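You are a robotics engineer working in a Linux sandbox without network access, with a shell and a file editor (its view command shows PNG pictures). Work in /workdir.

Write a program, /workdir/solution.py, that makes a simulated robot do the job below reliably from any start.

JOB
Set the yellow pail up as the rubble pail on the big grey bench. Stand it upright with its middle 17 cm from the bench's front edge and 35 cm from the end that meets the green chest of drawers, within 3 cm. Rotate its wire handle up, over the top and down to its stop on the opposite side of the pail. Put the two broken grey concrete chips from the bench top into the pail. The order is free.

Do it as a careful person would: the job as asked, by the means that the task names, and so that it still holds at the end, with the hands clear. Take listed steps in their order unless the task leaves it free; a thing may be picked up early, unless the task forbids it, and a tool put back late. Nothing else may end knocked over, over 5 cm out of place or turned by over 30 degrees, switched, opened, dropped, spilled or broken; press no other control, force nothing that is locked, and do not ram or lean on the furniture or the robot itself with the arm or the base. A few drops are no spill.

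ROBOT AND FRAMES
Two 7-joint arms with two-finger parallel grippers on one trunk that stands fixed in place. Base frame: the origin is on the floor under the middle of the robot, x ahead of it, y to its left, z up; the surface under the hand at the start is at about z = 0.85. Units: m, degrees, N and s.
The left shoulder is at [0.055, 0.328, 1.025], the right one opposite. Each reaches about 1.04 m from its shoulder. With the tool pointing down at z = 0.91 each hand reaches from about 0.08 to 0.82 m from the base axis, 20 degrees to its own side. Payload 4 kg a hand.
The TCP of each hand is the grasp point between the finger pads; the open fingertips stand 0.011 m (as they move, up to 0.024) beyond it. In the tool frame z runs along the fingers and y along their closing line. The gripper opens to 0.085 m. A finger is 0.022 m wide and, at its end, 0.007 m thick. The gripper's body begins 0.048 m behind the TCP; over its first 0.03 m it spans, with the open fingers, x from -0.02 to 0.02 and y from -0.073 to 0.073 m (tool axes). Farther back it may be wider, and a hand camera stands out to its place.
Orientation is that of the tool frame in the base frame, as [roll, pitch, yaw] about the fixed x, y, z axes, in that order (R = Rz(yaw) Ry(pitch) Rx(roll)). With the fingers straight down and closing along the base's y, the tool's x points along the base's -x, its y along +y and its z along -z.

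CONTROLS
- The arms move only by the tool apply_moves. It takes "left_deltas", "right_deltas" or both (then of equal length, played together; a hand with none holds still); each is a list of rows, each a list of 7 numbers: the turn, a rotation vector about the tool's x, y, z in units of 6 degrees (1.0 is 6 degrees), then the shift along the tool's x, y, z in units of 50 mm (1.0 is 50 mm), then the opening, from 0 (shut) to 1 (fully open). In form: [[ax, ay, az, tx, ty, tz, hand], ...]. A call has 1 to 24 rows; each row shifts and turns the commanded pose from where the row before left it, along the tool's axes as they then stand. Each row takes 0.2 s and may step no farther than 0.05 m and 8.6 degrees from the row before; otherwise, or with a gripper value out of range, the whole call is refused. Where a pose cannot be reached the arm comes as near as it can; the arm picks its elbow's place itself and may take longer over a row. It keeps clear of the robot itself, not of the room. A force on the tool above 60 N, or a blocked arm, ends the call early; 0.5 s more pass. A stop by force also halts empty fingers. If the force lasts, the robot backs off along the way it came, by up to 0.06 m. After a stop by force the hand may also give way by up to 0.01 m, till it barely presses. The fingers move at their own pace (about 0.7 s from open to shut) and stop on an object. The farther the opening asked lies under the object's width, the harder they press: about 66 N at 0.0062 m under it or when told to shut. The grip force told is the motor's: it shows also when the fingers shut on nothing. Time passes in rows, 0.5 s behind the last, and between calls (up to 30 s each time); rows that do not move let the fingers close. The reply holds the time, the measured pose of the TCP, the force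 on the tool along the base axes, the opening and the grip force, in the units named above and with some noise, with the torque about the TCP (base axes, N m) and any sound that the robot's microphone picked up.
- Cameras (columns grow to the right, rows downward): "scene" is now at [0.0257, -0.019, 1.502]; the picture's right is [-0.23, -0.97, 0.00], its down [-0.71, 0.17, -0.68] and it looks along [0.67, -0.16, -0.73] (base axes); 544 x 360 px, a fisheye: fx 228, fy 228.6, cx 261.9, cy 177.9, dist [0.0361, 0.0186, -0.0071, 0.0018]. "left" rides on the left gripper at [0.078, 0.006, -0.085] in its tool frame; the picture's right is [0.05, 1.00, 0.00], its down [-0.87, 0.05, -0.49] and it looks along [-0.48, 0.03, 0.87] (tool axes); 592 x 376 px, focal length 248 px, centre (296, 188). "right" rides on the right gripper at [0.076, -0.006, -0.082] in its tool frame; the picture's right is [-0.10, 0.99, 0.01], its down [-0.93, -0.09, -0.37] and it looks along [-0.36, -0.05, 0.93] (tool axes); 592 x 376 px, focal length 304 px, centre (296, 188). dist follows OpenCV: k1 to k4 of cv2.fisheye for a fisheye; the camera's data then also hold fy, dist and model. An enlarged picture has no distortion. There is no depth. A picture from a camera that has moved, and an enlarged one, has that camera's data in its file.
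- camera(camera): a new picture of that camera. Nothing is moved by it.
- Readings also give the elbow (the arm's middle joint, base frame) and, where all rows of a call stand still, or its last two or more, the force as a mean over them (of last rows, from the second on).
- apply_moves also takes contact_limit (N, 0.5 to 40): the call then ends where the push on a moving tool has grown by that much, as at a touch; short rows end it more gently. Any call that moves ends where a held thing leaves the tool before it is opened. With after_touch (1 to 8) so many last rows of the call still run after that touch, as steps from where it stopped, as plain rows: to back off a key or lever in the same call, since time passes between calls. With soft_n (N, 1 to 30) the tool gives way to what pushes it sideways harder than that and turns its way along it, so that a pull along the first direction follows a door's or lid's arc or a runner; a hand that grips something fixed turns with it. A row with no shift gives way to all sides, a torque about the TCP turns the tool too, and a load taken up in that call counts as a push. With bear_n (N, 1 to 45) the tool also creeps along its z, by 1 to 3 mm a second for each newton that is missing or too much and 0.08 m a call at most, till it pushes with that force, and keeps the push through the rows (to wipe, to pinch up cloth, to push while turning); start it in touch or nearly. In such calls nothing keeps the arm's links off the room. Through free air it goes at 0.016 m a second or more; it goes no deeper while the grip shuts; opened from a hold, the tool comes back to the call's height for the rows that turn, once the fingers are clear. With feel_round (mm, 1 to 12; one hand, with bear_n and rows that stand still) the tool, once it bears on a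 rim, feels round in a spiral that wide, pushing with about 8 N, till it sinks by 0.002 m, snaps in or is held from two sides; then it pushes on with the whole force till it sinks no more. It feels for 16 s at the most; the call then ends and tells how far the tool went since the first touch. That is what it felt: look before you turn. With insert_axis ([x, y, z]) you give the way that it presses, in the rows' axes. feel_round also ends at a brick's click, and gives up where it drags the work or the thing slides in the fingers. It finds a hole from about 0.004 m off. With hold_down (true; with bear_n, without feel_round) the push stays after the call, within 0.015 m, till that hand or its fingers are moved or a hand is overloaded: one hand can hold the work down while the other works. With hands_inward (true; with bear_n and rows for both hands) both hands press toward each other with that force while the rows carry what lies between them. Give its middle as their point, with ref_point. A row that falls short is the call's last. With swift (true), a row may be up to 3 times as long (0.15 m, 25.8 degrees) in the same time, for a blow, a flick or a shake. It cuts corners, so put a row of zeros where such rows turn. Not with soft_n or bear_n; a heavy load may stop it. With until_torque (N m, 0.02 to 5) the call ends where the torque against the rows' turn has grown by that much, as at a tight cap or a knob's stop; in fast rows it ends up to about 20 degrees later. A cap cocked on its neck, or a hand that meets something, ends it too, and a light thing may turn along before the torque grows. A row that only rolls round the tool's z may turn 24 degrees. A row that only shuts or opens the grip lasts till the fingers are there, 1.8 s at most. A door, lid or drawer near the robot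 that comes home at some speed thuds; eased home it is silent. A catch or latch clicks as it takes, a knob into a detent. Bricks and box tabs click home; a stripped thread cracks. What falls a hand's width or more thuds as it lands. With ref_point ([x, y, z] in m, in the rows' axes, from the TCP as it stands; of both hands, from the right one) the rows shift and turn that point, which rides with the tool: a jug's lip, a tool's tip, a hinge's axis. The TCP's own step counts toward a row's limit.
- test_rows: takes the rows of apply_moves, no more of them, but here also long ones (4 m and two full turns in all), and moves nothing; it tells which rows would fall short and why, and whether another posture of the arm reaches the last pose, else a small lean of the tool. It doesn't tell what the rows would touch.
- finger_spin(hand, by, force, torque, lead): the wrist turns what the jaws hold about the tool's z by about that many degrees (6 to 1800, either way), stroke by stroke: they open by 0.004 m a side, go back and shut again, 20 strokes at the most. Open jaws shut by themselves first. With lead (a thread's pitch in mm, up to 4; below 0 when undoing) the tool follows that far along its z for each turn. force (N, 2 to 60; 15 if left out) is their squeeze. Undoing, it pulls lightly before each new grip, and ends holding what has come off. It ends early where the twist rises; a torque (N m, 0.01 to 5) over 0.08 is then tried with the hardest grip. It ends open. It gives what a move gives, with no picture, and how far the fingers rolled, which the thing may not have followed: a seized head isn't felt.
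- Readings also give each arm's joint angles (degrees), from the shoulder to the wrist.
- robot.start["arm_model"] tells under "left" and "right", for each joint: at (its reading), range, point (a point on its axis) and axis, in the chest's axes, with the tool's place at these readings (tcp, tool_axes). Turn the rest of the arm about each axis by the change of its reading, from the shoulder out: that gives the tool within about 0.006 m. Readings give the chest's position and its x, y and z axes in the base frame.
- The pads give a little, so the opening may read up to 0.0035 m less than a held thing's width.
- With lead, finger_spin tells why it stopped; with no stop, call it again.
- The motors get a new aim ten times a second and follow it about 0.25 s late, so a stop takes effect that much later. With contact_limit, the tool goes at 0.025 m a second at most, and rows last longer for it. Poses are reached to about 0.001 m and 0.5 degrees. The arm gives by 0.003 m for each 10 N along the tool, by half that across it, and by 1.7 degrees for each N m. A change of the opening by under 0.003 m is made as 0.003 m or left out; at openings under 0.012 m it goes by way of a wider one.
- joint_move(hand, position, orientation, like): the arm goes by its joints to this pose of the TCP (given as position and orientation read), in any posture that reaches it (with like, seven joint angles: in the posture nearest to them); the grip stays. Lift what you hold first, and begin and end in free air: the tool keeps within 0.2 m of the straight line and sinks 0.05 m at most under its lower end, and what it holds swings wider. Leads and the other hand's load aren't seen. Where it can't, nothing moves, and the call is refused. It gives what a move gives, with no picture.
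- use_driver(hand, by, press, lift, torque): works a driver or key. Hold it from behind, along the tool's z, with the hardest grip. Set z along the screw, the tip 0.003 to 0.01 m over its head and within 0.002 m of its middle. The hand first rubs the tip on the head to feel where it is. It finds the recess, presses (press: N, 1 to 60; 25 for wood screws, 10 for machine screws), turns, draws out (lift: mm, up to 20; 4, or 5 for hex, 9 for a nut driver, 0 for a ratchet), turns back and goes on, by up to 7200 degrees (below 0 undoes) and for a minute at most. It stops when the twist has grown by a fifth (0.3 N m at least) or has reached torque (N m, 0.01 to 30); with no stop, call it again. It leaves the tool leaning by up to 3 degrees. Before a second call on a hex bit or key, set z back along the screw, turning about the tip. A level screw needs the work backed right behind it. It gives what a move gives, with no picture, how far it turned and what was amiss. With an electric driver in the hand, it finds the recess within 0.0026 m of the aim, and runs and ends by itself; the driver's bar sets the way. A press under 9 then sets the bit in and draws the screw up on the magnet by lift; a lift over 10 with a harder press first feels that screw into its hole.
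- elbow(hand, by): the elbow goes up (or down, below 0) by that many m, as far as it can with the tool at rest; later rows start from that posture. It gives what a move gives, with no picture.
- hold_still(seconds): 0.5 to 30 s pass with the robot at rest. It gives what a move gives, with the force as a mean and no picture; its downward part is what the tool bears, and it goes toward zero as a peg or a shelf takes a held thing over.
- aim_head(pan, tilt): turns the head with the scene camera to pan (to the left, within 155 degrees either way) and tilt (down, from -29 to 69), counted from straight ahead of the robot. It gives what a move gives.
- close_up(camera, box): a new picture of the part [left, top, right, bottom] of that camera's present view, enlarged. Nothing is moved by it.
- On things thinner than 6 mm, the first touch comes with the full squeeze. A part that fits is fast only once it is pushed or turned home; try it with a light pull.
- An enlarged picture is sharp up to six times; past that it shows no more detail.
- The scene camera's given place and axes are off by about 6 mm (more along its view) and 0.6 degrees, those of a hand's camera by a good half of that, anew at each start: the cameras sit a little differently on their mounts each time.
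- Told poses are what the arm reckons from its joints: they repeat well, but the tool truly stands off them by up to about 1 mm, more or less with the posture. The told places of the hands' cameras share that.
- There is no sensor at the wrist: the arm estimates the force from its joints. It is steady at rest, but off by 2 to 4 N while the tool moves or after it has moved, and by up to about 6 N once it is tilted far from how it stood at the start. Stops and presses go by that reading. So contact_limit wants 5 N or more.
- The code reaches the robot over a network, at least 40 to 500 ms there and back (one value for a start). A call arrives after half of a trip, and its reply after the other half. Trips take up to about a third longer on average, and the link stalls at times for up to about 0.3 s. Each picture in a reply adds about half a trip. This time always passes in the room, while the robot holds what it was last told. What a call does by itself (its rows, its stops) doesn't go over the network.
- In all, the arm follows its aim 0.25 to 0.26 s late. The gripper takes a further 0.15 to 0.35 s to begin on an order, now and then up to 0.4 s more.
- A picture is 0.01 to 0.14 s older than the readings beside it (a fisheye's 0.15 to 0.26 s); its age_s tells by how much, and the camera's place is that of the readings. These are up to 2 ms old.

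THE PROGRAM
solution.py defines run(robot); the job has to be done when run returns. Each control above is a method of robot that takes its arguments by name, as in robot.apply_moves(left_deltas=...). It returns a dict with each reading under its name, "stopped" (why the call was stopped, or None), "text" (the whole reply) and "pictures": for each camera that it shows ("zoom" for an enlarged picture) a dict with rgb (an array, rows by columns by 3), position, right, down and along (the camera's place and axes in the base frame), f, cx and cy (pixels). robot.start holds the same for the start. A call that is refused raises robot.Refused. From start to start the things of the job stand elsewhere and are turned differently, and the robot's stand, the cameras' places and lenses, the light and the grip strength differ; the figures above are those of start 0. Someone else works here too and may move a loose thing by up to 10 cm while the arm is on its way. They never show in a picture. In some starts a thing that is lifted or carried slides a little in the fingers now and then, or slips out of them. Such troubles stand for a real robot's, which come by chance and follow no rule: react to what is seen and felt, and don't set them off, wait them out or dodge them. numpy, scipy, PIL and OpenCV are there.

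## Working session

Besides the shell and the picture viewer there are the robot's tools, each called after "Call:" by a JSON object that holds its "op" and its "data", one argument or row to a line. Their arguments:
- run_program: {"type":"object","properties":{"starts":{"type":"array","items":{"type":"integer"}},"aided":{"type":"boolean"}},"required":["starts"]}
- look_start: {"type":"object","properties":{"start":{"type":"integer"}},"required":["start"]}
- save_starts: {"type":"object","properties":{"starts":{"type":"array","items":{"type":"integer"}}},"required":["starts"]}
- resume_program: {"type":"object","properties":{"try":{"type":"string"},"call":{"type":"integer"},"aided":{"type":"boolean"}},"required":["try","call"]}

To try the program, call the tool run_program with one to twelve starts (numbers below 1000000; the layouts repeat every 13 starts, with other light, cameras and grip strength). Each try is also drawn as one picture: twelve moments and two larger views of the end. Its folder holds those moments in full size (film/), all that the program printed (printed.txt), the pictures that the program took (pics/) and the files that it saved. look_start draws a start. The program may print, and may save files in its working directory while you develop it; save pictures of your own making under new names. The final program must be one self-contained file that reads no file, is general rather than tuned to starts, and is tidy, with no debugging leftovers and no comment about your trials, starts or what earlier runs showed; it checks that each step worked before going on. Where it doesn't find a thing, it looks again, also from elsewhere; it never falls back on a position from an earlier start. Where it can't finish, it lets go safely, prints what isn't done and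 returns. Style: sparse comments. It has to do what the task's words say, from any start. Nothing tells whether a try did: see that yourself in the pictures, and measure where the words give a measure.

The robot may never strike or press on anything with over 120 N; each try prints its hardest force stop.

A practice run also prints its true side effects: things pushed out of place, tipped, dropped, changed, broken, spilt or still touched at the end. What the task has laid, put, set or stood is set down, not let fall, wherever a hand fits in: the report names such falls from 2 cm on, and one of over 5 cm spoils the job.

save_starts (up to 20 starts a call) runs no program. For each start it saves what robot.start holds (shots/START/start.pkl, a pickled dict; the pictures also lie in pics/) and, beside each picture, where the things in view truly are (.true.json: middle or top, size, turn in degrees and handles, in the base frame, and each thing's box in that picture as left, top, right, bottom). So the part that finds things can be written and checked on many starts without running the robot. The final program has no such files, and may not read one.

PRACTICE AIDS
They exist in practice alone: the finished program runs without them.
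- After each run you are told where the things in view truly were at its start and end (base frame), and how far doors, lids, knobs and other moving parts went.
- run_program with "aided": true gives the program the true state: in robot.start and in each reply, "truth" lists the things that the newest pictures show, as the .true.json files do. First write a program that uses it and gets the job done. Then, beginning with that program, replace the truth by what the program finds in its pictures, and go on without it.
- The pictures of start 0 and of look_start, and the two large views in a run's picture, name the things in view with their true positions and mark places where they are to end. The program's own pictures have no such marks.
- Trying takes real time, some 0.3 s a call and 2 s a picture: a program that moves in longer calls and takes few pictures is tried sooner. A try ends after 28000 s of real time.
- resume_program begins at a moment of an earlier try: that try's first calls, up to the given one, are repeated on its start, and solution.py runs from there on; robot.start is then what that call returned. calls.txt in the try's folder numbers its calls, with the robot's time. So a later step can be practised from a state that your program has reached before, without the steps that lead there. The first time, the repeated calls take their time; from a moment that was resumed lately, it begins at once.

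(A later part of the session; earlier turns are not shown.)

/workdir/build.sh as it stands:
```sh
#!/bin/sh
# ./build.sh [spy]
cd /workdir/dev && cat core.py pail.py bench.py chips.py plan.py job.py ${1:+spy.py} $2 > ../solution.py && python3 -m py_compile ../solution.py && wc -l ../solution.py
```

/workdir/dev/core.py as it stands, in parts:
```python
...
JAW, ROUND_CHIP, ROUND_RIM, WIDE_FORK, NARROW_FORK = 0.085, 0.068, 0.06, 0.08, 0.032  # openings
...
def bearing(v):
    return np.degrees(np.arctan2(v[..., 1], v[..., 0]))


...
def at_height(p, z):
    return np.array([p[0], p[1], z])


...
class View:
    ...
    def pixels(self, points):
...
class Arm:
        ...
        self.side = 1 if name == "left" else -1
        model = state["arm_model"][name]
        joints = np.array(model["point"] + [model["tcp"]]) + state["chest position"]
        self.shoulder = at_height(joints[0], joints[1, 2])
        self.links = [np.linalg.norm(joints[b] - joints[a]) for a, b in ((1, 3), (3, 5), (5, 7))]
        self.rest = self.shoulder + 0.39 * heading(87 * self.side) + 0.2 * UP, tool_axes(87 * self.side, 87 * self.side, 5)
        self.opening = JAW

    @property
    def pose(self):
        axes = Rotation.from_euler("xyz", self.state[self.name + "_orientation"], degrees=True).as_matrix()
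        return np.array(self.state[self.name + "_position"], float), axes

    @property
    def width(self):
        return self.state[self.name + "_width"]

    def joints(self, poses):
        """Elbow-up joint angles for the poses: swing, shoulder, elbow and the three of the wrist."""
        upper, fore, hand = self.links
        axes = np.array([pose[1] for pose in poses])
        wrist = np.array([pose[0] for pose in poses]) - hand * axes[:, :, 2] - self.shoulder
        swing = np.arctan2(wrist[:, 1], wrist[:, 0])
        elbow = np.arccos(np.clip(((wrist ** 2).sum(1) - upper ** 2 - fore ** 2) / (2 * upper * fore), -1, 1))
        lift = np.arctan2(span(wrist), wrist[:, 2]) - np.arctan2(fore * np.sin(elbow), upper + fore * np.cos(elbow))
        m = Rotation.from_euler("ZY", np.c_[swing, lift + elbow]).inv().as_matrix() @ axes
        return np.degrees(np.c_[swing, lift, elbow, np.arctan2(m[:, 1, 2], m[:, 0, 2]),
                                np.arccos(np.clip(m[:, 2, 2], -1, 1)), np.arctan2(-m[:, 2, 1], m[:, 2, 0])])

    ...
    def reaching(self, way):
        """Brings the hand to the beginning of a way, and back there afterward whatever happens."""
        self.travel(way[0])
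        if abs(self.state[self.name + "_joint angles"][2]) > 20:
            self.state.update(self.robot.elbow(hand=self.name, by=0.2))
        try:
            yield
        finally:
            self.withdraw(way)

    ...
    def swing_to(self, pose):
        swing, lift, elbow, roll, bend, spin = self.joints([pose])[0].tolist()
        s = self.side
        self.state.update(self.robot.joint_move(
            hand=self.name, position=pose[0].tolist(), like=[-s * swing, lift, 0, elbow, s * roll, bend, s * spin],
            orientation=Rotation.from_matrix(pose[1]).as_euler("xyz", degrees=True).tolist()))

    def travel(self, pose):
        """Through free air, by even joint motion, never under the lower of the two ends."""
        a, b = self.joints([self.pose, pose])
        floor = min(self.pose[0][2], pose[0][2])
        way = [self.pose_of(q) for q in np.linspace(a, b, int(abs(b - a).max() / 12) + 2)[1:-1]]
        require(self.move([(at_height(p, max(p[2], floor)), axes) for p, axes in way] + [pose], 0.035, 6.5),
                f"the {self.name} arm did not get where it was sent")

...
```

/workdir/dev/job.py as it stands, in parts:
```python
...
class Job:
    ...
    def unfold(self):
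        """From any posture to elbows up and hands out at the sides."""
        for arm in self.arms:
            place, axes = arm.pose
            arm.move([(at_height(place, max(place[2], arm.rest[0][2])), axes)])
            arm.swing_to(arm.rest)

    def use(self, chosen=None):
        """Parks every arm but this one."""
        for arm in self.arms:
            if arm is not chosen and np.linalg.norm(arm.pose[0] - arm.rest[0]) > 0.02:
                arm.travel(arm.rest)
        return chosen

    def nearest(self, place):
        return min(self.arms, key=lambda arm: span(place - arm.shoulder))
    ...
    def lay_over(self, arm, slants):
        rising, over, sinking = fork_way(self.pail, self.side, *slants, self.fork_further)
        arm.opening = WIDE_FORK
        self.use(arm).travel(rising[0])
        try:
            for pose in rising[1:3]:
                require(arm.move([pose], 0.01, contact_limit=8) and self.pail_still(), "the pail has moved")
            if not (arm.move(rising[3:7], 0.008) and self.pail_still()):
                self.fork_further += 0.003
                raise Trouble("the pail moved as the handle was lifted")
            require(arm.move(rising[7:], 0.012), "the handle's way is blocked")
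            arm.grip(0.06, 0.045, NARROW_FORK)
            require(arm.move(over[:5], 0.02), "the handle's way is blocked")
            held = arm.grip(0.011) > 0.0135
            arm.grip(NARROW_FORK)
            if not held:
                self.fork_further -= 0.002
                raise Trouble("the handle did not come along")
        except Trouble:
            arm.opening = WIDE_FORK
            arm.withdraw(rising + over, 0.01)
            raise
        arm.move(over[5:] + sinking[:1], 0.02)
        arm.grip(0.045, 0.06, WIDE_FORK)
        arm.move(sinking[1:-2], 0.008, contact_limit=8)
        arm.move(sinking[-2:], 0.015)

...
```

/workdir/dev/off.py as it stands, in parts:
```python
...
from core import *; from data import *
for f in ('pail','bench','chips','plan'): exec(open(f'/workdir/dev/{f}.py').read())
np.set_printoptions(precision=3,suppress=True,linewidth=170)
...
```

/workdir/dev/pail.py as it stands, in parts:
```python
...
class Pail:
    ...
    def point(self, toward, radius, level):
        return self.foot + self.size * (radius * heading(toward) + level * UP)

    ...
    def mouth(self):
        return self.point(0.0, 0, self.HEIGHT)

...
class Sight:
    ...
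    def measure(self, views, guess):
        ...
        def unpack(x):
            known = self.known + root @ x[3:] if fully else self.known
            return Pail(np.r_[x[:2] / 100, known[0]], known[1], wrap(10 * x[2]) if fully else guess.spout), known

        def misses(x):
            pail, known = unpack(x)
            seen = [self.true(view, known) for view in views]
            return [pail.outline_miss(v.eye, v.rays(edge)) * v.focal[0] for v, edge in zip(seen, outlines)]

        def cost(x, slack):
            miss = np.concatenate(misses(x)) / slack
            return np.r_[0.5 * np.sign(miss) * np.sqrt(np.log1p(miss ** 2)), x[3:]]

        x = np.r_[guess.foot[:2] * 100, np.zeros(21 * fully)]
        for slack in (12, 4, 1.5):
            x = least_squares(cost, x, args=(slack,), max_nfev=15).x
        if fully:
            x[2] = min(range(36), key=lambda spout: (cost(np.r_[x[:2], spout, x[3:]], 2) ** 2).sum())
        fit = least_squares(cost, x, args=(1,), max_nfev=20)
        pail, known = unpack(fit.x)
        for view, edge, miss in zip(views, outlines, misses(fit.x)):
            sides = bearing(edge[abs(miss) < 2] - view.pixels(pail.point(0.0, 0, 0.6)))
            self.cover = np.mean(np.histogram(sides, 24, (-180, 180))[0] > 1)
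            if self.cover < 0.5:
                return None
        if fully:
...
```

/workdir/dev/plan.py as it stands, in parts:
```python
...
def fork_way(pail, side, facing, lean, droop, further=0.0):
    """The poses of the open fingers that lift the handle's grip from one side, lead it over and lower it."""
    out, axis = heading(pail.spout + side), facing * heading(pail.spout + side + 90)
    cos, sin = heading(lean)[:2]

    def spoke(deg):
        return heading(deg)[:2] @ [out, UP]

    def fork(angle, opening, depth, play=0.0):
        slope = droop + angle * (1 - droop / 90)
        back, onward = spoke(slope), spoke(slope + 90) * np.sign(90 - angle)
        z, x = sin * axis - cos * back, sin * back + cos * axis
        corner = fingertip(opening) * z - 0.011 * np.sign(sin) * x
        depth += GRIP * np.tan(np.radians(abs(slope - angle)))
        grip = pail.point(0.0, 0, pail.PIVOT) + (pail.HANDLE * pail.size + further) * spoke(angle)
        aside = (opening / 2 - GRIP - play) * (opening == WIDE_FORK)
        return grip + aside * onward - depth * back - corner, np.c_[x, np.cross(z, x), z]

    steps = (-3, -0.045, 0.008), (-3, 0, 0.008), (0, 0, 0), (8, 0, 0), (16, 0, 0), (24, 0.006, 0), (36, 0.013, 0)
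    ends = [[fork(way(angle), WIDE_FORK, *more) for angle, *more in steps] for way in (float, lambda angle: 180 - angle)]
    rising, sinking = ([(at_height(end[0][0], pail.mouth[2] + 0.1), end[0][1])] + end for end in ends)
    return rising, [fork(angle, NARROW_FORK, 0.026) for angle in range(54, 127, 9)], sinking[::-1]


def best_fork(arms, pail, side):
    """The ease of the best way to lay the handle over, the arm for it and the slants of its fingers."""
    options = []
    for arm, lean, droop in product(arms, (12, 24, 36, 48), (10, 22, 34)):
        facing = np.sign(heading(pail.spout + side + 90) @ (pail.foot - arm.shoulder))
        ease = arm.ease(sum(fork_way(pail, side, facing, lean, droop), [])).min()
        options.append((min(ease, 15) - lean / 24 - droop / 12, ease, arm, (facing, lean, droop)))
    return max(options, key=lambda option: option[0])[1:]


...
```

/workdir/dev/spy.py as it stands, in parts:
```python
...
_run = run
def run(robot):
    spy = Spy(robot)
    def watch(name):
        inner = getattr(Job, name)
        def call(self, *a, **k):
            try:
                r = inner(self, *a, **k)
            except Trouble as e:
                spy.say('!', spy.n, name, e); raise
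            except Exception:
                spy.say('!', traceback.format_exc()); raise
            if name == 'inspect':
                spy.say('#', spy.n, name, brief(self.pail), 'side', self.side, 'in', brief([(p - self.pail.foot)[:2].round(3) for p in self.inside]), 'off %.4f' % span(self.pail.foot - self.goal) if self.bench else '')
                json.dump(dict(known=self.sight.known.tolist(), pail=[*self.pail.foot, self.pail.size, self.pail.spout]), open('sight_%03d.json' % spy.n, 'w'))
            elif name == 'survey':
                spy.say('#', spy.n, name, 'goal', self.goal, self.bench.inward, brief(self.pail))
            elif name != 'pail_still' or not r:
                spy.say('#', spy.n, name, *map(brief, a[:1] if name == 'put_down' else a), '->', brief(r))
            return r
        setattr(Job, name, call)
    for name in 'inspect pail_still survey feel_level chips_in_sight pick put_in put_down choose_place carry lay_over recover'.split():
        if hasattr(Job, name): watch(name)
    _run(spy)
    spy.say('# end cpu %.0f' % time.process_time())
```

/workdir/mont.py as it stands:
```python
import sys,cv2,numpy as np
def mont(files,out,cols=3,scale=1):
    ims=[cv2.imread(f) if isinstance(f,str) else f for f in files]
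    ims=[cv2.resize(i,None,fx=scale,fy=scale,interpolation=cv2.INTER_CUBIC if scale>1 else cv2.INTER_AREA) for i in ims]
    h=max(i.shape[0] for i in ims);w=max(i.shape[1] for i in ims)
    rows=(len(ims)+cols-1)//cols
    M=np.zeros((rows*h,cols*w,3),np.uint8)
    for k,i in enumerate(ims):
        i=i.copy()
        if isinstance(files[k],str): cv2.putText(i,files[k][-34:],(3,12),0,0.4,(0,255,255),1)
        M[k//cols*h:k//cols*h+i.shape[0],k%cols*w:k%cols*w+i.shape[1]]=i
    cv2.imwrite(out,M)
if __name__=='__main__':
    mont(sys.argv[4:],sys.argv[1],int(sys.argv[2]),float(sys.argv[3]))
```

```bash
cd /workdir && sed -n 1,150p runs/012_start0/log.txt | cut -c1-260
```

```text
  1 1.4 apply l [0.3738, 0.3351, 1.2254] F [-1.0, 0.8, -0.5] w 0.0853 q [-116, -17, -83, 70, -18, 110, -154]  
  2 10.0 joint l [0.0803, 0.7196, 1.2244] F [-1.8, 1.1, -0.5] w 0.0853 q [-86, 8, 1, 64, 0, 102, 0]  
  3 11.6 apply r [0.4984, -0.3358, 1.2251] F [0.0, 0.1, -1.3] w 0.0853 q [145, -32, 103, 50, 35, 118, 158]  
  4 22.6 joint r [0.0802, -0.7192, 1.2251] F [1.6, -0.6, 0.4] w 0.0853 q [-85, 8, 3, 65, 0, 102, 1]  
  7 camera scene T [0.5, -0.403, 0.986] -12.0 0 93.0 [0.659, -0.113, 0.862] [0.619, -0.217, 0.862]
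  10 camera scene T [0.5, -0.403, 0.986] -12.0 0 93.0 [0.659, -0.113, 0.862]
  13 camera scene T [0.5, -0.403, 0.986] -12.0 0 None [0.659, -0.113, 0.862] [0.619, -0.217, 0.862]
  14 38.1 apply r [0.473, -0.4632, 1.3177] F [-0.5, 0.7, -1.0] w 0.0853 q [-55, 14, -34, 47, -14, 105, 84]  
  15 camera right T [0.5, -0.403, 0.986] -12.0 0 93.0 [0.659, -0.113, 0.862] [0.619, -0.217, 0.862]
  16 43.8 apply r [0.486, -0.3955, 1.3158] F [-1.6, -0.4, 0.6] w 0.0853 q [-9, 14, -14, 42, 17, 112, -47]  
  17 46.1 apply r [0.4916, -0.3713, 1.3147] F [-0.7, 1.6, -0.9] w 0.0853 q [5, 12, -10, 48, 28, 108, -91]  
  18 camera right T [0.5, -0.403, 0.986] -12.0 0 93.0 [0.659, -0.113, 0.862] [0.619, -0.217, 0.862]
  19 50.9 apply r [0.0796, -0.7195, 1.2245] F [0.5, -0.2, 0.6] w 0.0853 q [-72, 8, 20, 65, -4, 102, 4]  
  22 close_up scene T [0.5, -0.403, 0.986] -12.0 0 93.0 [0.659, -0.113, 0.862] [0.619, -0.217, 0.862]
# 22 inspect pail([ 0.4996 -0.4039  0.8534] s0.2867 yaw-11.4) side 180 in [] 
  25 camera scene T [0.5, -0.403, 0.986] -12.0 0 93.0 [0.659, -0.113, 0.862] [0.619, -0.217, 0.862]
  28 camera scene T [0.5, -0.403, 0.986] -12.0 0 93.0 [0.659, -0.113, 0.862] [0.619, -0.217, 0.862]
  31 camera scene T [0.5, -0.403, 0.986] -12.0 0 93.0 [0.659, -0.113, 0.862] [0.619, -0.217, 0.862]
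  34 close_up scene T [0.5, -0.403, 0.986] -12.0 0 93.0 [0.659, -0.113, 0.862] [0.619, -0.217, 0.862]
  35 75.5 apply l [0.5909, 0.3094, 1.2032] F [-0.8, -0.1, -0.8] w 0.0201 q [-8, 30, -26, 40, 14, 104, -7]  
  36 77.2 apply l [0.5919, 0.1732, 1.1944] F [-1.1, 0.5, -1.8] w 0.0201 q [6, 34, -30, 35, 19, 106, -8]  
  37 78.9 elbow l [0.5916, 0.1736, 1.1947] F [-0.6, 0.4, -2.3] w 0.0201 q [10, 33, -17, 35, 11, 105, -4] ['left hand out of reach, approached as far as the arm can: row 1'] 
  38 82.0 apply l [0.5925, 0.1724, 0.9136] F [-1.9, 0.9, -1.7] w 0.0201 q [8, 40, -16, 74, 11, 67, -8]  
  39 87.2 apply l [0.5927, 0.1732, 0.8742] F [-0.2, 2.0, 0.6] w 0.0201 q [8, 43, -15, 77, 12, 61, -8] ["stopped in row 23 (left hand): the force on the tool changed by as much as was asked; the commanded pose now lies on the row's line, as far along as the too
  40 90.6 apply l [0.5917, 0.1727, 1.1954] F [-1.8, 0.3, -2.2] w 0.0201 q [11, 33, -15, 35, 9, 105, -4]  
# 40 feel_level -> 0.8494
# 40 survey goal [0.5913 0.1731 0.8495] -6.0 pail([ 0.4996 -0.4039  0.8495] s0.2882 yaw-11.4)
  41 97.1 apply l [0.2207, 0.7192, 1.2225] F [-0.3, 1.4, -0.3] w 0.0201 q [-60, 12, 12, 60, -3, 102, 2]  
  42 99.0 apply l [0.0794, 0.7191, 1.2257] F [-0.4, 0.8, -1.7] w 0.0201 q [-71, 8, 21, 65, -3, 102, 3]  
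  45 close_up scene T [0.5, -0.403, 0.986] -12.0 0 93.0 [0.659, -0.113, 0.862] [0.619, -0.217, 0.862]
# 45 chips_in_sight False -> [chip([ 0.652 -0.114] d1.8 l87 o0.009) chip([ 0.618 -0.218] d1.9 l170 o0.009)]
  46 108.4 apply r [0.6039, -0.3359, 1.2079] F [-0.8, -1.4, -1.2] w 0.0853 q [-8, 23, -14, 50, 7, 92, -4]  
  47 110.5 apply r [0.6075, -0.1313, 1.2028] F [0.5, -0.1, -0.3] w 0.0853 q [11, 27, -19, 46, 11, 90, -5]  
  48 camera right T [0.5, -0.403, 0.986] -12.0 0 None [0.659, -0.113, 0.862] [0.619, -0.217, 0.862]
  49 close_up right T [0.5, -0.403, 0.986] -12.0 0 None [0.659, -0.113, 0.862] [0.619, -0.217, 0.862]
  50 115.2 apply r [0.6597, -0.1138, 1.193] F [0.2, 0.4, 0.1] w 0.0683 q [19, 35, -2, 34, 1, 91, -91]  
  51 117.5 apply r [0.6598, -0.114, 1.0042] F [0.9, 1.5, 0.7] w 0.0683 q [19, 50, -3, 36, 2, 94, -91]  
  52 123.3 apply r [0.6609, -0.1138, 0.8763] F [1.0, -0.3, 0.3] w 0.0683 q [18, 54, -3, 53, 2, 74, -91]  
  53 125.2 apply r [0.6615, -0.1134, 0.8792] F [1.5, -0.4, 2.0] w 0.0286 q [18, 53, -3, 53, 2, 74, -91]  
  54 128.6 apply r [0.6593, -0.1129, 1.1894] F [0.6, 1.0, -0.5] w 0.0275 q [20, 34, -1, 36, 1, 90, -90]  
# 54 pick right chip([ 0.652 -0.114] d1.8 l87 o0.009) -> None
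  55 132.5 apply r [0.4759, -0.3998, 1.1933] F [0.9, 1.5, -1.7] w 0.0275 q [-16, 17, -10, 60, 3, 104, -3]  
  58 close_up scene T [0.5, -0.403, 0.986] -12.0 0 93.0 [0.474, -0.399, 1.177] [0.619, -0.217, 0.862]
  59 136.4 apply r [0.4772, -0.3994, 1.192] F [0.2, 1.2, -1.0] w 0.0275 q [-16, 17, -10, 60, 3, 103, -2]  
  60 148.2 apply r [0.478, -0.3997, 0.9149] F [0.7, -0.2, -1.2] w 0.0272 q [-17, 24, -11, 102, 5, 54, -5]  
  61 152.5 apply r [0.477, -0.3996, 0.8844] F [0.0, 1.5, 1.1] w 0.0272 q [-17, 27, -10, 105, 6, 48, -5] ["stopped in row 18 (right hand): the force on the tool changed by as much as was asked; the commanded pose now lies on the row's line, as far along as the 
  62 153.4 apply r [0.4768, -0.3992, 0.8854] F [-0.1, 1.3, -0.1] w 0.0272 q [-17, 27, -10, 105, 6, 48, -5]  
  63 155.3 apply r [0.4767, -0.3992, 0.8854] F [0.1, 1.1, 0.0] w 0.049 q [-17, 27, -10, 105, 6, 48, -6]  
  64 158.7 apply r [0.4788, -0.3998, 1.1925] F [-0.7, 1.2, -1.0] w 0.049 q [-16, 17, -10, 60, 3, 104, -2]  
# 64 put_down right -> None
# 64 put_in right [0.8147] -> None
  65 160.6 apply r [0.417, -0.3899, 1.3225] F [-1.9, 1.3, -1.5] w 0.0847 q [-19, -8, -7, 68, -2, 91, 2]  
  66 camera right T [0.5, -0.403, 0.986] -12.0 0 93.0 [0.475, -0.398, 0.866] [0.619, -0.217, 0.862]
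  67 165.7 apply r [0.0792, -0.7195, 1.2246] F [0.0, 0.3, -1.0] w 0.0847 q [-60, 9, 35, 65, -6, 102, 6]  
  70 close_up scene T [0.5, -0.403, 0.986] -12.0 0 93.0 [0.475, -0.398, 0.866] [0.619, -0.217, 0.862]
# 70 inspect pail([ 0.4997 -0.4037  0.8495] s0.2885 yaw-11.6) side 180 in [[-0.027  0.007]] off 0.5841
  73 close_up scene T [0.5, -0.403, 0.986] -12.0 0 93.0 [0.475, -0.398, 0.866] [0.619, -0.217, 0.862]
# 73 chips_in_sight False -> [chip([ 0.617 -0.218] d2.0 l168 o0.009)]
  74 178.7 apply r [0.5686, -0.3259, 1.2058] F [-0.1, 1.3, -0.7] w 0.0847 q [-3, 16, -6, 60, 2, 87, -1]  
  75 180.3 apply r [0.571, -0.2269, 1.203] F [0.7, -0.6, -1.5] w 0.0847 q [5, 17, -10, 61, 4, 84, -2]  
  76 camera right T [0.5, -0.403, 0.986] -12.0 0 None [0.475, -0.398, 0.866] [0.619, -0.217, 0.862]
  77 close_up right T [0.5, -0.403, 0.986] -12.0 0 None [0.475, -0.398, 0.866] [0.619, -0.217, 0.862]
  78 182.7 apply r [0.672, -0.1937, 1.1918] F [-0.4, 0.7, -2.5] w 0.068 q [11, 35, -10, 34, 10, 94, 10]  
  79 185.0 apply r [0.6442, -0.2091, 1.0079] F [0.2, 1.4, -0.8] w 0.068 q [11, 53, -9, 31, 9, 106, 11]  
  80 190.9 apply r [0.6226, -0.2183, 0.8766] F [0.3, 1.0, -0.1] w 0.068 q [8, 52, -11, 58, 11, 81, 8]  
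  81 192.9 apply r [0.6224, -0.2181, 0.877] F [0.3, 1.2, 0.5] w 0.0292 q [8, 52, -11, 58, 11, 81, 8]  
  82 196.4 apply r [0.6729, -0.1936, 1.193] F [0.2, 0.0, -3.3] w 0.0292 q [11, 35, -10, 33, 11, 94, 10]  
# 82 pick right chip([ 0.617 -0.218] d2.0 l168 o0.009) -> None
  83 201.9 apply r [0.5851, -0.3265, 1.1932] F [0.0, 1.2, -2.0] w 0.0286 q [4, 27, 8, 45, -3, 101, -78]  
  84 205.6 apply r [0.5151, -0.3862, 1.1923] F [1.9, 0.9, -0.8] w 0.0286 q [4, 22, 21, 53, -8, 106, -131]  
  87 close_up scene T [0.5, -0.403, 0.986] -12.0 0 93.0 [0.475, -0.398, 0.866] [0.515, -0.387, 1.177]
  88 209.4 apply r [0.5143, -0.3855, 1.1929] F [1.3, 0.0, -0.6] w 0.0286 q [4, 22, 21, 53, -8, 106, -132]  
  89 210.3 elbow r [0.5145, -0.3854, 1.1926] F [1.4, 0.0, -0.8] w 0.0286 q [4, 22, 21, 53, -8, 106, -132] ['right hand out of reach, approached as far as the arm can: row 1'] 
  90 222.1 apply r [0.514, -0.3854, 0.9153] F [0.0, 0.8, 0.0] w 0.0279 q [5, 28, 17, 96, -9, 57, -129]  
  91 226.8 apply r [0.5148, -0.3849, 0.882] F [0.4, 0.9, 0.5] w 0.0279 q [4, 30, 17, 99, -11, 52, -128] ["stopped in row 20 (right hand): the force on the tool changed by as much as was asked; the commanded pose now lies on the row's line, as far along as the 
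  92 227.7 apply r [0.5144, -0.385, 0.8829] F [0.3, 1.1, -0.5] w 0.0279 q [4, 30, 17, 99, -11, 52, -128]  
  93 229.5 apply r [0.514, -0.3849, 0.8828] F [0.7, 0.5, -0.5] w 0.0503 q [4, 30, 17, 99, -11, 52, -128]  
  94 233.0 apply r [0.5155, -0.3867, 1.1923] F [1.3, -0.5, -0.7] w 0.0503 q [4, 22, 21, 52, -8, 107, -131]  
# 94 put_down right -> None
# 94 put_in right [1.7395] -> None
  95 238.6 apply r [0.4174, -0.3899, 1.3228] F [1.0, -0.8, -0.8] w 0.0853 q [2, -8, 9, 69, 3, 91, -2]  
  96 camera right T [0.5, -0.403, 0.986] -12.0 0 93.0 [0.475, -0.398, 0.866] [0.511, -0.386, 0.866]
  97 243.9 apply r [0.0803, -0.7193, 1.2243] F [3.0, 2.0, -1.4] w 0.0853 q [-47, 11, 53, 66, -10, 103, 10]  
  100 close_up scene T [0.5, -0.403, 0.986] -12.0 0 93.0 [0.475, -0.398, 0.866] [0.511, -0.386, 0.866]
# 100 inspect pail([ 0.4997 -0.4038  0.8495] s0.2885 yaw-11.5) side 180 in [[0.007 0.016] [-0.028  0.007]] off 0.5842
  103 close_up scene T [0.5, -0.403, 0.986] -12.0 0 93.0 [0.475, -0.398, 0.866] [0.511, -0.386, 0.866]
  106 close_up scene T [0.5, -0.403, 0.986] -12.0 0 93.0 [0.475, -0.398, 0.866] [0.511, -0.386, 0.866]
# 106 choose_place [] -> [[0.5793 0.1731 0.8495] 0.0160]
  107 259.7 apply r [0.3631, -0.3374, 1.1908] F [-0.2, -0.3, -2.0] w 0.0605 q [-4, -21, 19, 107, -25, 72, 79]  
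  110 close_up scene T [0.5, -0.403, 0.986] -12.0 0 93.0 [0.475, -0.398, 0.866] [0.511, -0.386, 0.866]
  111 267.4 apply r [0.3994, -0.3154, 1.1002] F [-1.2, 1.2, 0.4] w 0.0605 q [0, -16, 18, 121, -30, 53, 86]  
  114 close_up scene T [0.5, -0.403, 0.986] -12.0 0 93.0 [0.475, -0.398, 0.866] [0.511, -0.386, 0.866]
  115 273.2 apply r [0.3993, -0.3155, 1.1003] F [-1.6, 1.3, 0.3] w 0.0085 q [0, -16, 18, 121, -30, 53, 85]  
  116 274.9 apply r [0.3988, -0.3142, 1.1159] F [-0.6, 0.2, -6.9] w 0.0085 q [0, -16, 18, 118, -30, 56, 84]  
  117 280.5 apply r [0.4859, 0.2712, 1.113] F [-2.4, -1.2, -4.6] w 0.0082 q [50, 43, -36, 48, 53, 71, -33]  
  118 282.4 apply r [0.4864, 0.2708, 1.1101] F [-1.1, 0.5, -4.1] w 0.0082 q [49, 44, -38, 49, 56, 71, -34] ["stopped in row 6 (right hand): the force on the tool changed by as much as was asked; the commanded pose now lies on the row's line, as far along as th
  119 286.6 apply r [0.4879, 0.2704, 1.1099] F [-0.5, 1.0, -0.8] w 0.0598 q [49, 43, -38, 50, 55, 70, -34]  
  120 289.3 apply r [0.4537, 0.2534, 1.1931] F [-0.3, -0.6, -2.5] w 0.0598 q [52, 39, -39, 41, 53, 80, -29]  
# 120 carry [] -> None
  121 294.8 apply r [0.4176, -0.3904, 1.3207] F [0.0, -0.5, -2.1] w 0.0853 q [-35, -8, -18, 68, -6, 91, 6]  
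  122 camera right T [0.58, 0.177, 0.986] -15.0 0 93.0 [0.556, 0.182, 0.866] [0.593, 0.193, 0.866]
  123 299.9 apply r [0.0788, -0.7189, 1.2258] F [1.3, 0.3, -1.2] w 0.0853 q [-76, 8, 15, 65, -2, 102, 2]  
  126 close_up scene T [0.58, 0.177, 0.986] -15.0 0 None [0.556, 0.182, 0.866] [0.593, 0.193, 0.866]
! 126 inspect the pail could not be measured
  129 camera scene T [0.58, 0.177, 0.986] -15.0 0 93.0 [0.556, 0.182, 0.866]
  132 camera scene T [0.58, 0.177, 0.986] -15.0 0 93.0 [0.556, 0.182, 0.866]
  135 camera scene T [0.58, 0.177, 0.986] -15.0 0 93.0 [0.556, 0.182, 0.866]
  136 318.8 apply l [0.5126, 0.4481, 1.2947] F [0.5, -0.6, -1.1] w 0.0847 q [-35, 15, -13, 47, -14, 102, 64]  
  137 321.0 apply l [0.5448, 0.2574, 1.3234] F [-0.6, -0.7, -1.7] w 0.0847 q [-20, 18, -24, 41, -15, 101, 84]  
  138 camera left T [0.58, 0.177, 0.986] -15.0 0 93.0 [0.556, 0.182, 0.866] [0.593, 0.193, 0.866]
  139 326.9 apply l [0.5271, 0.1867, 1.323] F [-0.3, 0.9, -1.2] w 0.0847 q [26, 18, 0, 37, 16, 106, -52]  
  140 328.8 apply l [0.5221, 0.1677, 1.3229] F [-1.3, -0.1, -2.4] w 0.0847 q [37, 17, 5, 42, 23, 103, -88]  
  141 camera left T [0.58, 0.177, 0.986] -15.0 0 93.0 [0.556, 0.182, 0.866] [0.593, 0.193, 0.866]
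  142 334.5 apply l [0.2787, 0.6894, 1.2462] F [-1.0, -0.2, -1.3] w 0.0847 q [-34, 11, 28, 59, 0, 102, -18]  
  143 336.4 apply l [0.0806, 0.7182, 1.2252] F [-0.4, 0.3, 0.2] w 0.0847 q [-57, 9, 39, 66, -6, 102, 6]  
  146 close_up scene T [0.58, 0.177, 0.986] -15.0 0 93.0 [0.556, 0.182, 0.866] [0.593, 0.193, 0.866]
# 146 inspect pail([0.5811 0.1761 0.8494] s0.2872 yaw-13.9) side 180 in [[0.009 0.014] [-0.024  0.005]] off 0.0106
  147 345.9 apply l [0.58, 0.3665, 1.2193] F [0.4, 0.0, -1.3] w 0.0799 q [24, 27, 7, 56, 43, 99, -14]  
  148 349.9 apply l [0.5378, -0.0016, 1.2223] F [-0.1, -1.9, -3.1] w 0.0799 q [64, 35, 1, 58, 64, 96, -27]  
  149 354.6 apply l [0.5374, -0.0039, 1.1433] F [0.8, -0.5, -3.3] w 0.0799 q [64, 37, 1, 69, 63, 90, -38]  
  152 close_up scene T [0.58, 0.177, 0.986] -15.0 0 93.0 [0.556, 0.182, 0.866] [0.593, 0.193, 0.866]
  153 359.9 apply l [0.5474, 0.0347, 1.1181] F [1.0, -1.4, -2.6] w 0.0799 q [60, 34, 0, 79, 64, 85, -44]  
  156 close_up scene T [0.58, 0.177, 0.986] -15.0 0 93.0 [0.556, 0.182, 0.866] [0.593, 0.193, 0.866]
  157 365.7 apply l [0.5538, 0.0613, 1.1865] F [1.5, -2.3, -3.9] w 0.0799 q [52, 23, -3, 74, 54, 81, -35]  
  160 close_up scene T [0.581, 0.185, 0.986] -15.0 0 68.9 [0.557, 0.19, 0.866] [0.594, 0.201, 0.866]
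# 160 pail_still -> False
  161 373.8 apply l [0.538, -0.0028, 1.2207] F [1.3, -0.9, -2.8] w 0.0799 q [63, 35, 0, 58, 64, 96, -26]  
! 161 lay_over the pail moved as the handle was lifted
  162 376.9 apply l [0.5012, 0.2056, 1.3229] F [0.2, -0.8, -1.1] w 0.0847 q [15, 5, -2, 56, 1, 90, -1]  
  163 camera left T [0.581, 0.186, 0.986] -15.0 0 93.0 [0.557, 0.191, 0.866] [0.594, 0.202, 0.866]
  164 382.6 apply l [0.16, 0.7172, 1.2352] F [-0.3, 1.7, 0.0] w 0.0847 q [-44, 9, 41, 64, -7, 102, 7]  
  165 383.9 apply l [0.0804, 0.7197, 1.2247] F [-0.8, 0.4, -1.0] w 0.0847 q [-52, 10, 46, 66, -8, 102, 8]  
  168 close_up scene T [0.581, 0.186, 0.986] -15.0 0 93.0 [0.557, 0.191, 0.866] [0.594, 0.202, 0.866]
# 168 inspect pail([0.5816 0.1853 0.8494] s0.2873 yaw-14.2) side 180 in [[0.009 0.014] [-0.025  0.005]] off 0.0156
  169 393.8 apply l [0.5827, 0.3396, 1.2215] F [-0.4, -0.4, -2.1] w 0.0799 q [33, 27, 16, 58, 41, 96, -14]  
  170 396.7 apply l [0.5363, 0.0037, 1.2201] F [1.8, -1.1, -3.3] w 0.0799 q [68, 34, 9, 61, 60, 92, -26]  
  171 401.2 apply l [0.5375, 0.0027, 1.1419] F [1.9, 0.1, -2.6] w 0.0799 q [68, 36, 9, 71, 59, 86, -37]  
  174 close_up scene T [0.581, 0.186, 0.986] -15.0 0 93.0 [0.557, 0.191, 0.866] [0.594, 0.202, 0.866]
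  175 406.5 apply l [0.5459, 0.0405, 1.1177] F [1.5, -0.9, -3.4] w 0.0799 q [66, 33, 9, 81, 61, 81, -42]  
  178 close_up scene T [0.581, 0.186, 0.986] -15.0 0 93.0 [0.557, 0.191, 0.866] [0.594, 0.202, 0.866]
  179 412.1 apply l [0.5537, 0.0687, 1.1877] F [1.3, -2.3, -2.1] w 0.0799 q [58, 22, 7, 75, 50, 77, -33]  
  182 close_up scene T [0.582, 0.196, 0.986] -14.0 0 70.0 [0.558, 0.2, 0.866] [0.595, 0.212, 0.866]
# 182 pail_still -> False
  183 420.1 apply l [0.5375, 0.004, 1.222] F [0.8, -0.1, -2.8] w 0.0799 q [67, 34, 9, 60, 59, 93, -25]  
! 183 lay_over the pail moved as the handle was lifted
  184 423.2 apply l [0.5012, 0.2147, 1.322] F [-0.4, -1.3, -2.2] w 0.0847 q [22, 4, 8, 57, -1, 90, 1]  
  185 camera left T [0.582, 0.196, 0.986] -14.0 0 93.0 [0.558, 0.201, 0.866] [0.595, 0.212, 0.866]
  186 428.9 apply l [0.1591, 0.7182, 1.2341] F [0.4, 1.4, -0.1] w 0.0847 q [-36, 10, 52, 64, -10, 102, 9]  
  187 430.2 apply l [0.0807, 0.7187, 1.2249] F [-0.8, 0.8, -0.8] w 0.0847 q [-45, 11, 57, 66, -11, 103, 11]  
  190 close_up scene T [0.582, 0.196, 0.986] -14.0 0 93.0 [0.558, 0.201, 0.866] [0.595, 0.212, 0.866]
```

```bash
cd /workdir && ls runs/012_start0/pics | grep png | tr '\n' ' ' | cut -c1-1200; grep -E "^[#!]|close_up" runs/012_start5/log.txt | tail -42 | cut -c1-130
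```

```text
000_left.png 000_right.png 000_scene.png 009_scene.png 012_scene.png 015_scene.png 018_right.png 022_right.png 027_zoom.png 031_scene.png 034_scene.png 037_scene.png 040_zoom.png 055_zoom.png 059_right.png 060_zoom.png 072_zoom.png 082_right.png 087_zoom.png 090_zoom.png 094_right.png 095_zoom.png 107_zoom.png 118_right.png 122_zoom.png 125_zoom.png 129_zoom.png 133_zoom.png 138_zoom.png 147_right.png 152_zoom.png 155_scene.png 158_scene.png 161_scene.png 164_left.png 167_left.png 173_zoom.png 180_zoom.png 184_zoom.png 188_zoom.png 192_left.png 197_zoom.png 204_zoom.png 208_zoom.png 212_zoom.png 216_left.png 221_zoom.png 226_zoom.png 230_zoom.png 239_left.png 244_zoom.png 251_zoom.png 255_zoom.png 259_zoom.png 269_left.png 274_zoom.png 281_zoom.png 285_zoom.png 289_zoom.png 299_left.png 304_zoom.png 308_zoom.png 312_zoom.png 
! 135 inspect the pail could not be measured
  155 close_up scene T [0.534, 0.241, 0.989] 169.0 0 93.0 [0.465, 0.236, 0.87] [0.537, 0.22, 0.869]
# 155 inspect pail([0.5351 0.2401 0.8523] s0.2845 yaw169.6) side 180 in [[ 0.002 -0.021] [-0.069 -0.007]] off 0.0006
  160 close_up scene T [0.534, 0.241, 0.989] 169.0 0 93.0 [0.465, 0.236, 0.87] [0.537, 0.22, 0.869]
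  164 close_up scene T [0.534, 0.241, 0.989] 169.0 0 93.0 [0.465, 0.236, 0.87] [0.537, 0.22, 0.869]
  168 close_up scene T [0.532, 0.232, 0.989] 169.0 0 69.2 [0.463, 0.227, 0.87] [0.535, 0.211, 0.869]
# 168 pail_still -> False
! 169 lay_over the pail moved as the handle was lifted
  176 close_up scene T [0.532, 0.232, 0.989] 169.0 0 93.0 [0.463, 0.227, 0.87] [0.534, 0.211, 0.869]
# 176 inspect pail([0.5321 0.2309 0.8523] s0.2841 yaw169.8) side 180 in [[ 0.003 -0.022] [-0.068 -0.007]] off 0.0093
  181 close_up scene T [0.532, 0.232, 0.989] 169.0 0 93.0 [0.463, 0.227, 0.87] [0.534, 0.211, 0.869]
  185 close_up scene T [0.532, 0.232, 0.989] 169.0 0 93.0 [0.463, 0.227, 0.87] [0.534, 0.211, 0.869]
  189 close_up scene T [0.53, 0.223, 0.989] 169.0 0 69.1 [0.461, 0.219, 0.87] [0.533, 0.202, 0.869]
# 189 pail_still -> False
! 190 lay_over the pail moved as the handle was lifted
  197 close_up scene T [0.53, 0.224, 0.989] 169.0 0 93.0 [0.461, 0.219, 0.87] [0.533, 0.202, 0.869]
# 197 inspect pail([0.5307 0.2228 0.8524] s0.2841 yaw170.0) side 180 in [[ 0.003 -0.022] [-0.068 -0.007]] off 0.0175
  202 close_up scene T [0.53, 0.224, 0.989] 169.0 0 93.0 [0.461, 0.219, 0.87] [0.533, 0.202, 0.869]
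  206 close_up scene T [0.53, 0.224, 0.989] 169.0 0 93.0 [0.461, 0.219, 0.87] [0.533, 0.202, 0.869]
  210 close_up scene T [0.529, 0.215, 0.989] 169.0 0 70.3 [0.459, 0.21, 0.87] [0.531, 0.194, 0.869]
# 210 pail_still -> False
! 211 lay_over the pail moved as the handle was lifted
  218 close_up scene T [0.529, 0.215, 0.989] 169.0 0 93.0 [0.459, 0.21, 0.87] [0.531, 0.194, 0.869]
# 218 inspect pail([0.5291 0.2144 0.8523] s0.2839 yaw170.1) side 180 in [[ 0.002 -0.021] [-0.068 -0.007]] off 0.0261
# 218 choose_place [] -> [[0.5346 0.2399 0.8524] 0.0160]
  223 close_up scene T [0.529, 0.215, 0.989] 169.0 0 93.0 [0.459, 0.21, 0.87] [0.531, 0.194, 0.869]
  227 close_up scene T [0.529, 0.215, 0.989] 169.0 0 93.0 [0.459, 0.21, 0.87] [0.531, 0.194, 0.869]
# 233 carry [] -> None
  240 close_up scene T [0.535, 0.243, 0.989] 169.0 0 93.0 [0.466, 0.238, 0.87] [0.538, 0.222, 0.869]
# 240 inspect pail([0.5357 0.2424 0.8523] s0.2839 yaw169.8) side 180 in [[ 0.003 -0.021] [-0.069 -0.008]] off 0.0028
  245 close_up scene T [0.535, 0.243, 0.989] 169.0 0 93.0 [0.466, 0.238, 0.87] [0.538, 0.222, 0.869]
  249 close_up scene T [0.535, 0.243, 0.989] 169.0 0 93.0 [0.466, 0.238, 0.87] [0.538, 0.222, 0.869]
  253 close_up scene T [0.535, 0.242, 0.989] 169.0 0 93.0 [0.465, 0.237, 0.87] [0.538, 0.221, 0.869]
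! 260 lay_over the handle did not come along
  267 close_up scene T [0.535, 0.242, 0.989] 169.0 0 93.0 [0.465, 0.236, 0.87] [0.538, 0.221, 0.869]
# 267 inspect pail([0.5354 0.2411 0.8524] s0.2839 yaw169.8) side 180 in [[ 0.003 -0.021] [-0.069 -0.007]] off 0.0015
  272 close_up scene T [0.535, 0.242, 0.989] 169.0 0 93.0 [0.465, 0.236, 0.87] [0.538, 0.221, 0.869]
  276 close_up scene T [0.535, 0.242, 0.989] 169.0 0 93.0 [0.465, 0.236, 0.87] [0.538, 0.221, 0.869]
  280 close_up scene T [0.533, 0.232, 0.989] 169.0 0 73.1 [0.463, 0.227, 0.87] [0.536, 0.211, 0.869]
# 280 pail_still -> False
! 281 lay_over the pail moved as the handle was lifted
# end cpu 22
```

```bash
cd /workdir/runs/012_start0/pics && python3 /workdir/mont.py /workdir/v/a.png 3 1 138_zoom.png 180_zoom.png 184_zoom.png 188_zoom.png 212_zoom.png 192_left.png
```

```text
(no output)
```

View /workdir/v/a.png

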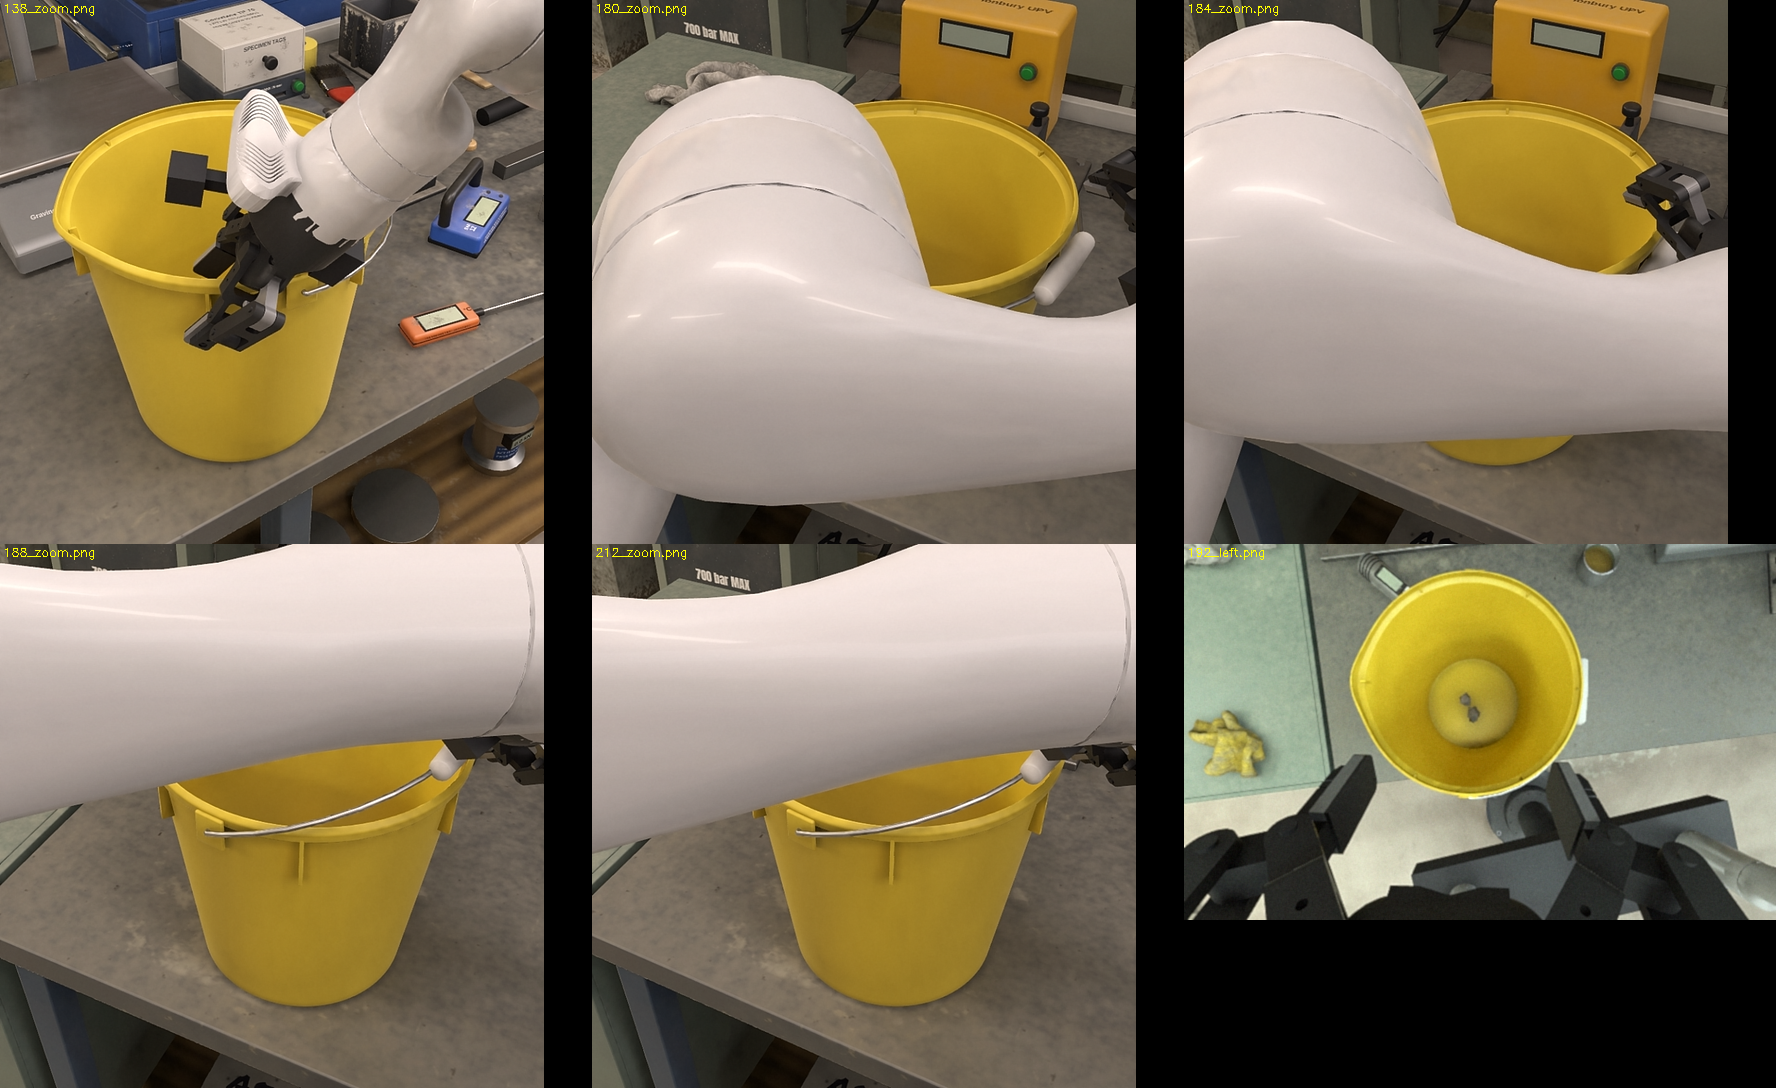

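```bash
cd /workdir && cat > dev/ed.py <<'EOF'
def sub(f,*pairs):
    p='/workdir/dev/'+f+'.py'; s=open(p).read()
    for a,b in zip(pairs[::2],pairs[1::2]):
        if isinstance(a,tuple):
            i=s.index(a[0]); j=s.index(a[1],i) if a[1] else len(s); s=s[:i]+b+s[j:]
        else:
            assert s.count(a)==1,(f,a,s.count(a)); s=s.replace(a,b)
    open(p,'w').write(s)
EOF
python3 - <<'EOF'
exec(open('/workdir/dev/ed.py').read())
sub('plan',("    steps = (-3","def best_fork"),'''    steps = [(-3, -0.045, 0.008), (-3, 0, 0.008)] + [(angle, 0, 0) for angle in range(-1, 63, 9)]
    ends = [[fork(way(angle), WIDE_FORK, *more) for angle, *more in steps] for way in (float, lambda angle: 180 - angle)]
    rising, sinking = ([(at_height(end[0][0], pail.mouth[2] + 0.1), end[0][1])] + end for end in ends)
    return rising, [fork(angle, NARROW_FORK, 0.016) for angle in (82, 90, 98)], sinking[::-1]


''')
sub('job',"over[:5]","over[:2]","over[5:]","over[2:]",
"            place, axes = arm.pose\n            arm.touch(","            place, axes = arm.pose\n            self.pail.foot = at_height(place + axes @ carried[0][1].T @ (self.pail.foot - carried[0][0]), self.sight.level)\n            arm.touch(",
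"                arm.travel(arm.rest)\n","                arm.travel(arm.rest)\n                if abs(arm.swivel) > 25:\n                    arm.swing_to(arm.rest)\n")
sub('core','''        if abs(self.state[self.name + "_joint angles"][2]) > 20:
            self.state.update(self.robot.elbow(hand=self.name, by=0.2))
''','''        if abs(self.swivel) > 25:
            self.state.update(self.robot.elbow(hand=self.name, by=0.2))
''','''    def joints(self, poses):''','''    @property
    def swivel(self):
        return self.state[self.name + "_joint angles"][2]

    def joints(self, poses):''')
sub('pail',("        x = np.r_[guess.foot","        if fully:\n            self.known"),'''        x = start = np.r_[guess.foot[:2] * 100, np.zeros(21 * fully)]
        for slack in (12, 4, 1.5):
            x = least_squares(cost, x, args=(slack,), max_nfev=15).x
        if fully:
            x[2] = min(range(36), key=lambda spout: (cost(np.r_[x[:2], spout, x[3:]], 2) ** 2).sum())
        fit = min((least_squares(cost, x0, args=(1,), max_nfev=20) for x0 in ([x] if fully else [x, start])),
                  key=lambda fit: fit.cost)
        pail, known = unpack(fit.x)
        for view, edge, miss in zip(views, outlines, misses(fit.x)):
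            sides = bearing(edge[abs(miss) < 2] - view.pixels(pail.point(0.0, 0, 0.6)))
            if np.mean(np.histogram(sides, 24, (-180, 180))[0] > 1) < (0.5 if fully else 0.2):
                return None
''')
sub('spy',"    _run(spy)\n",'''    if robot.start.get('truth'):
        touch = Arm.touch
        def seen_touch(self, pose):
            if self.width < 0.015: spy.camera(camera=self.name)
            r = touch(self, pose)
            if self.width < 0.015: spy.camera(camera=self.name)
            return r
        Arm.touch = seen_touch
    _run(spy)
''')
EOF
./build.sh spy
```

```text
1102 ../solution.py
```

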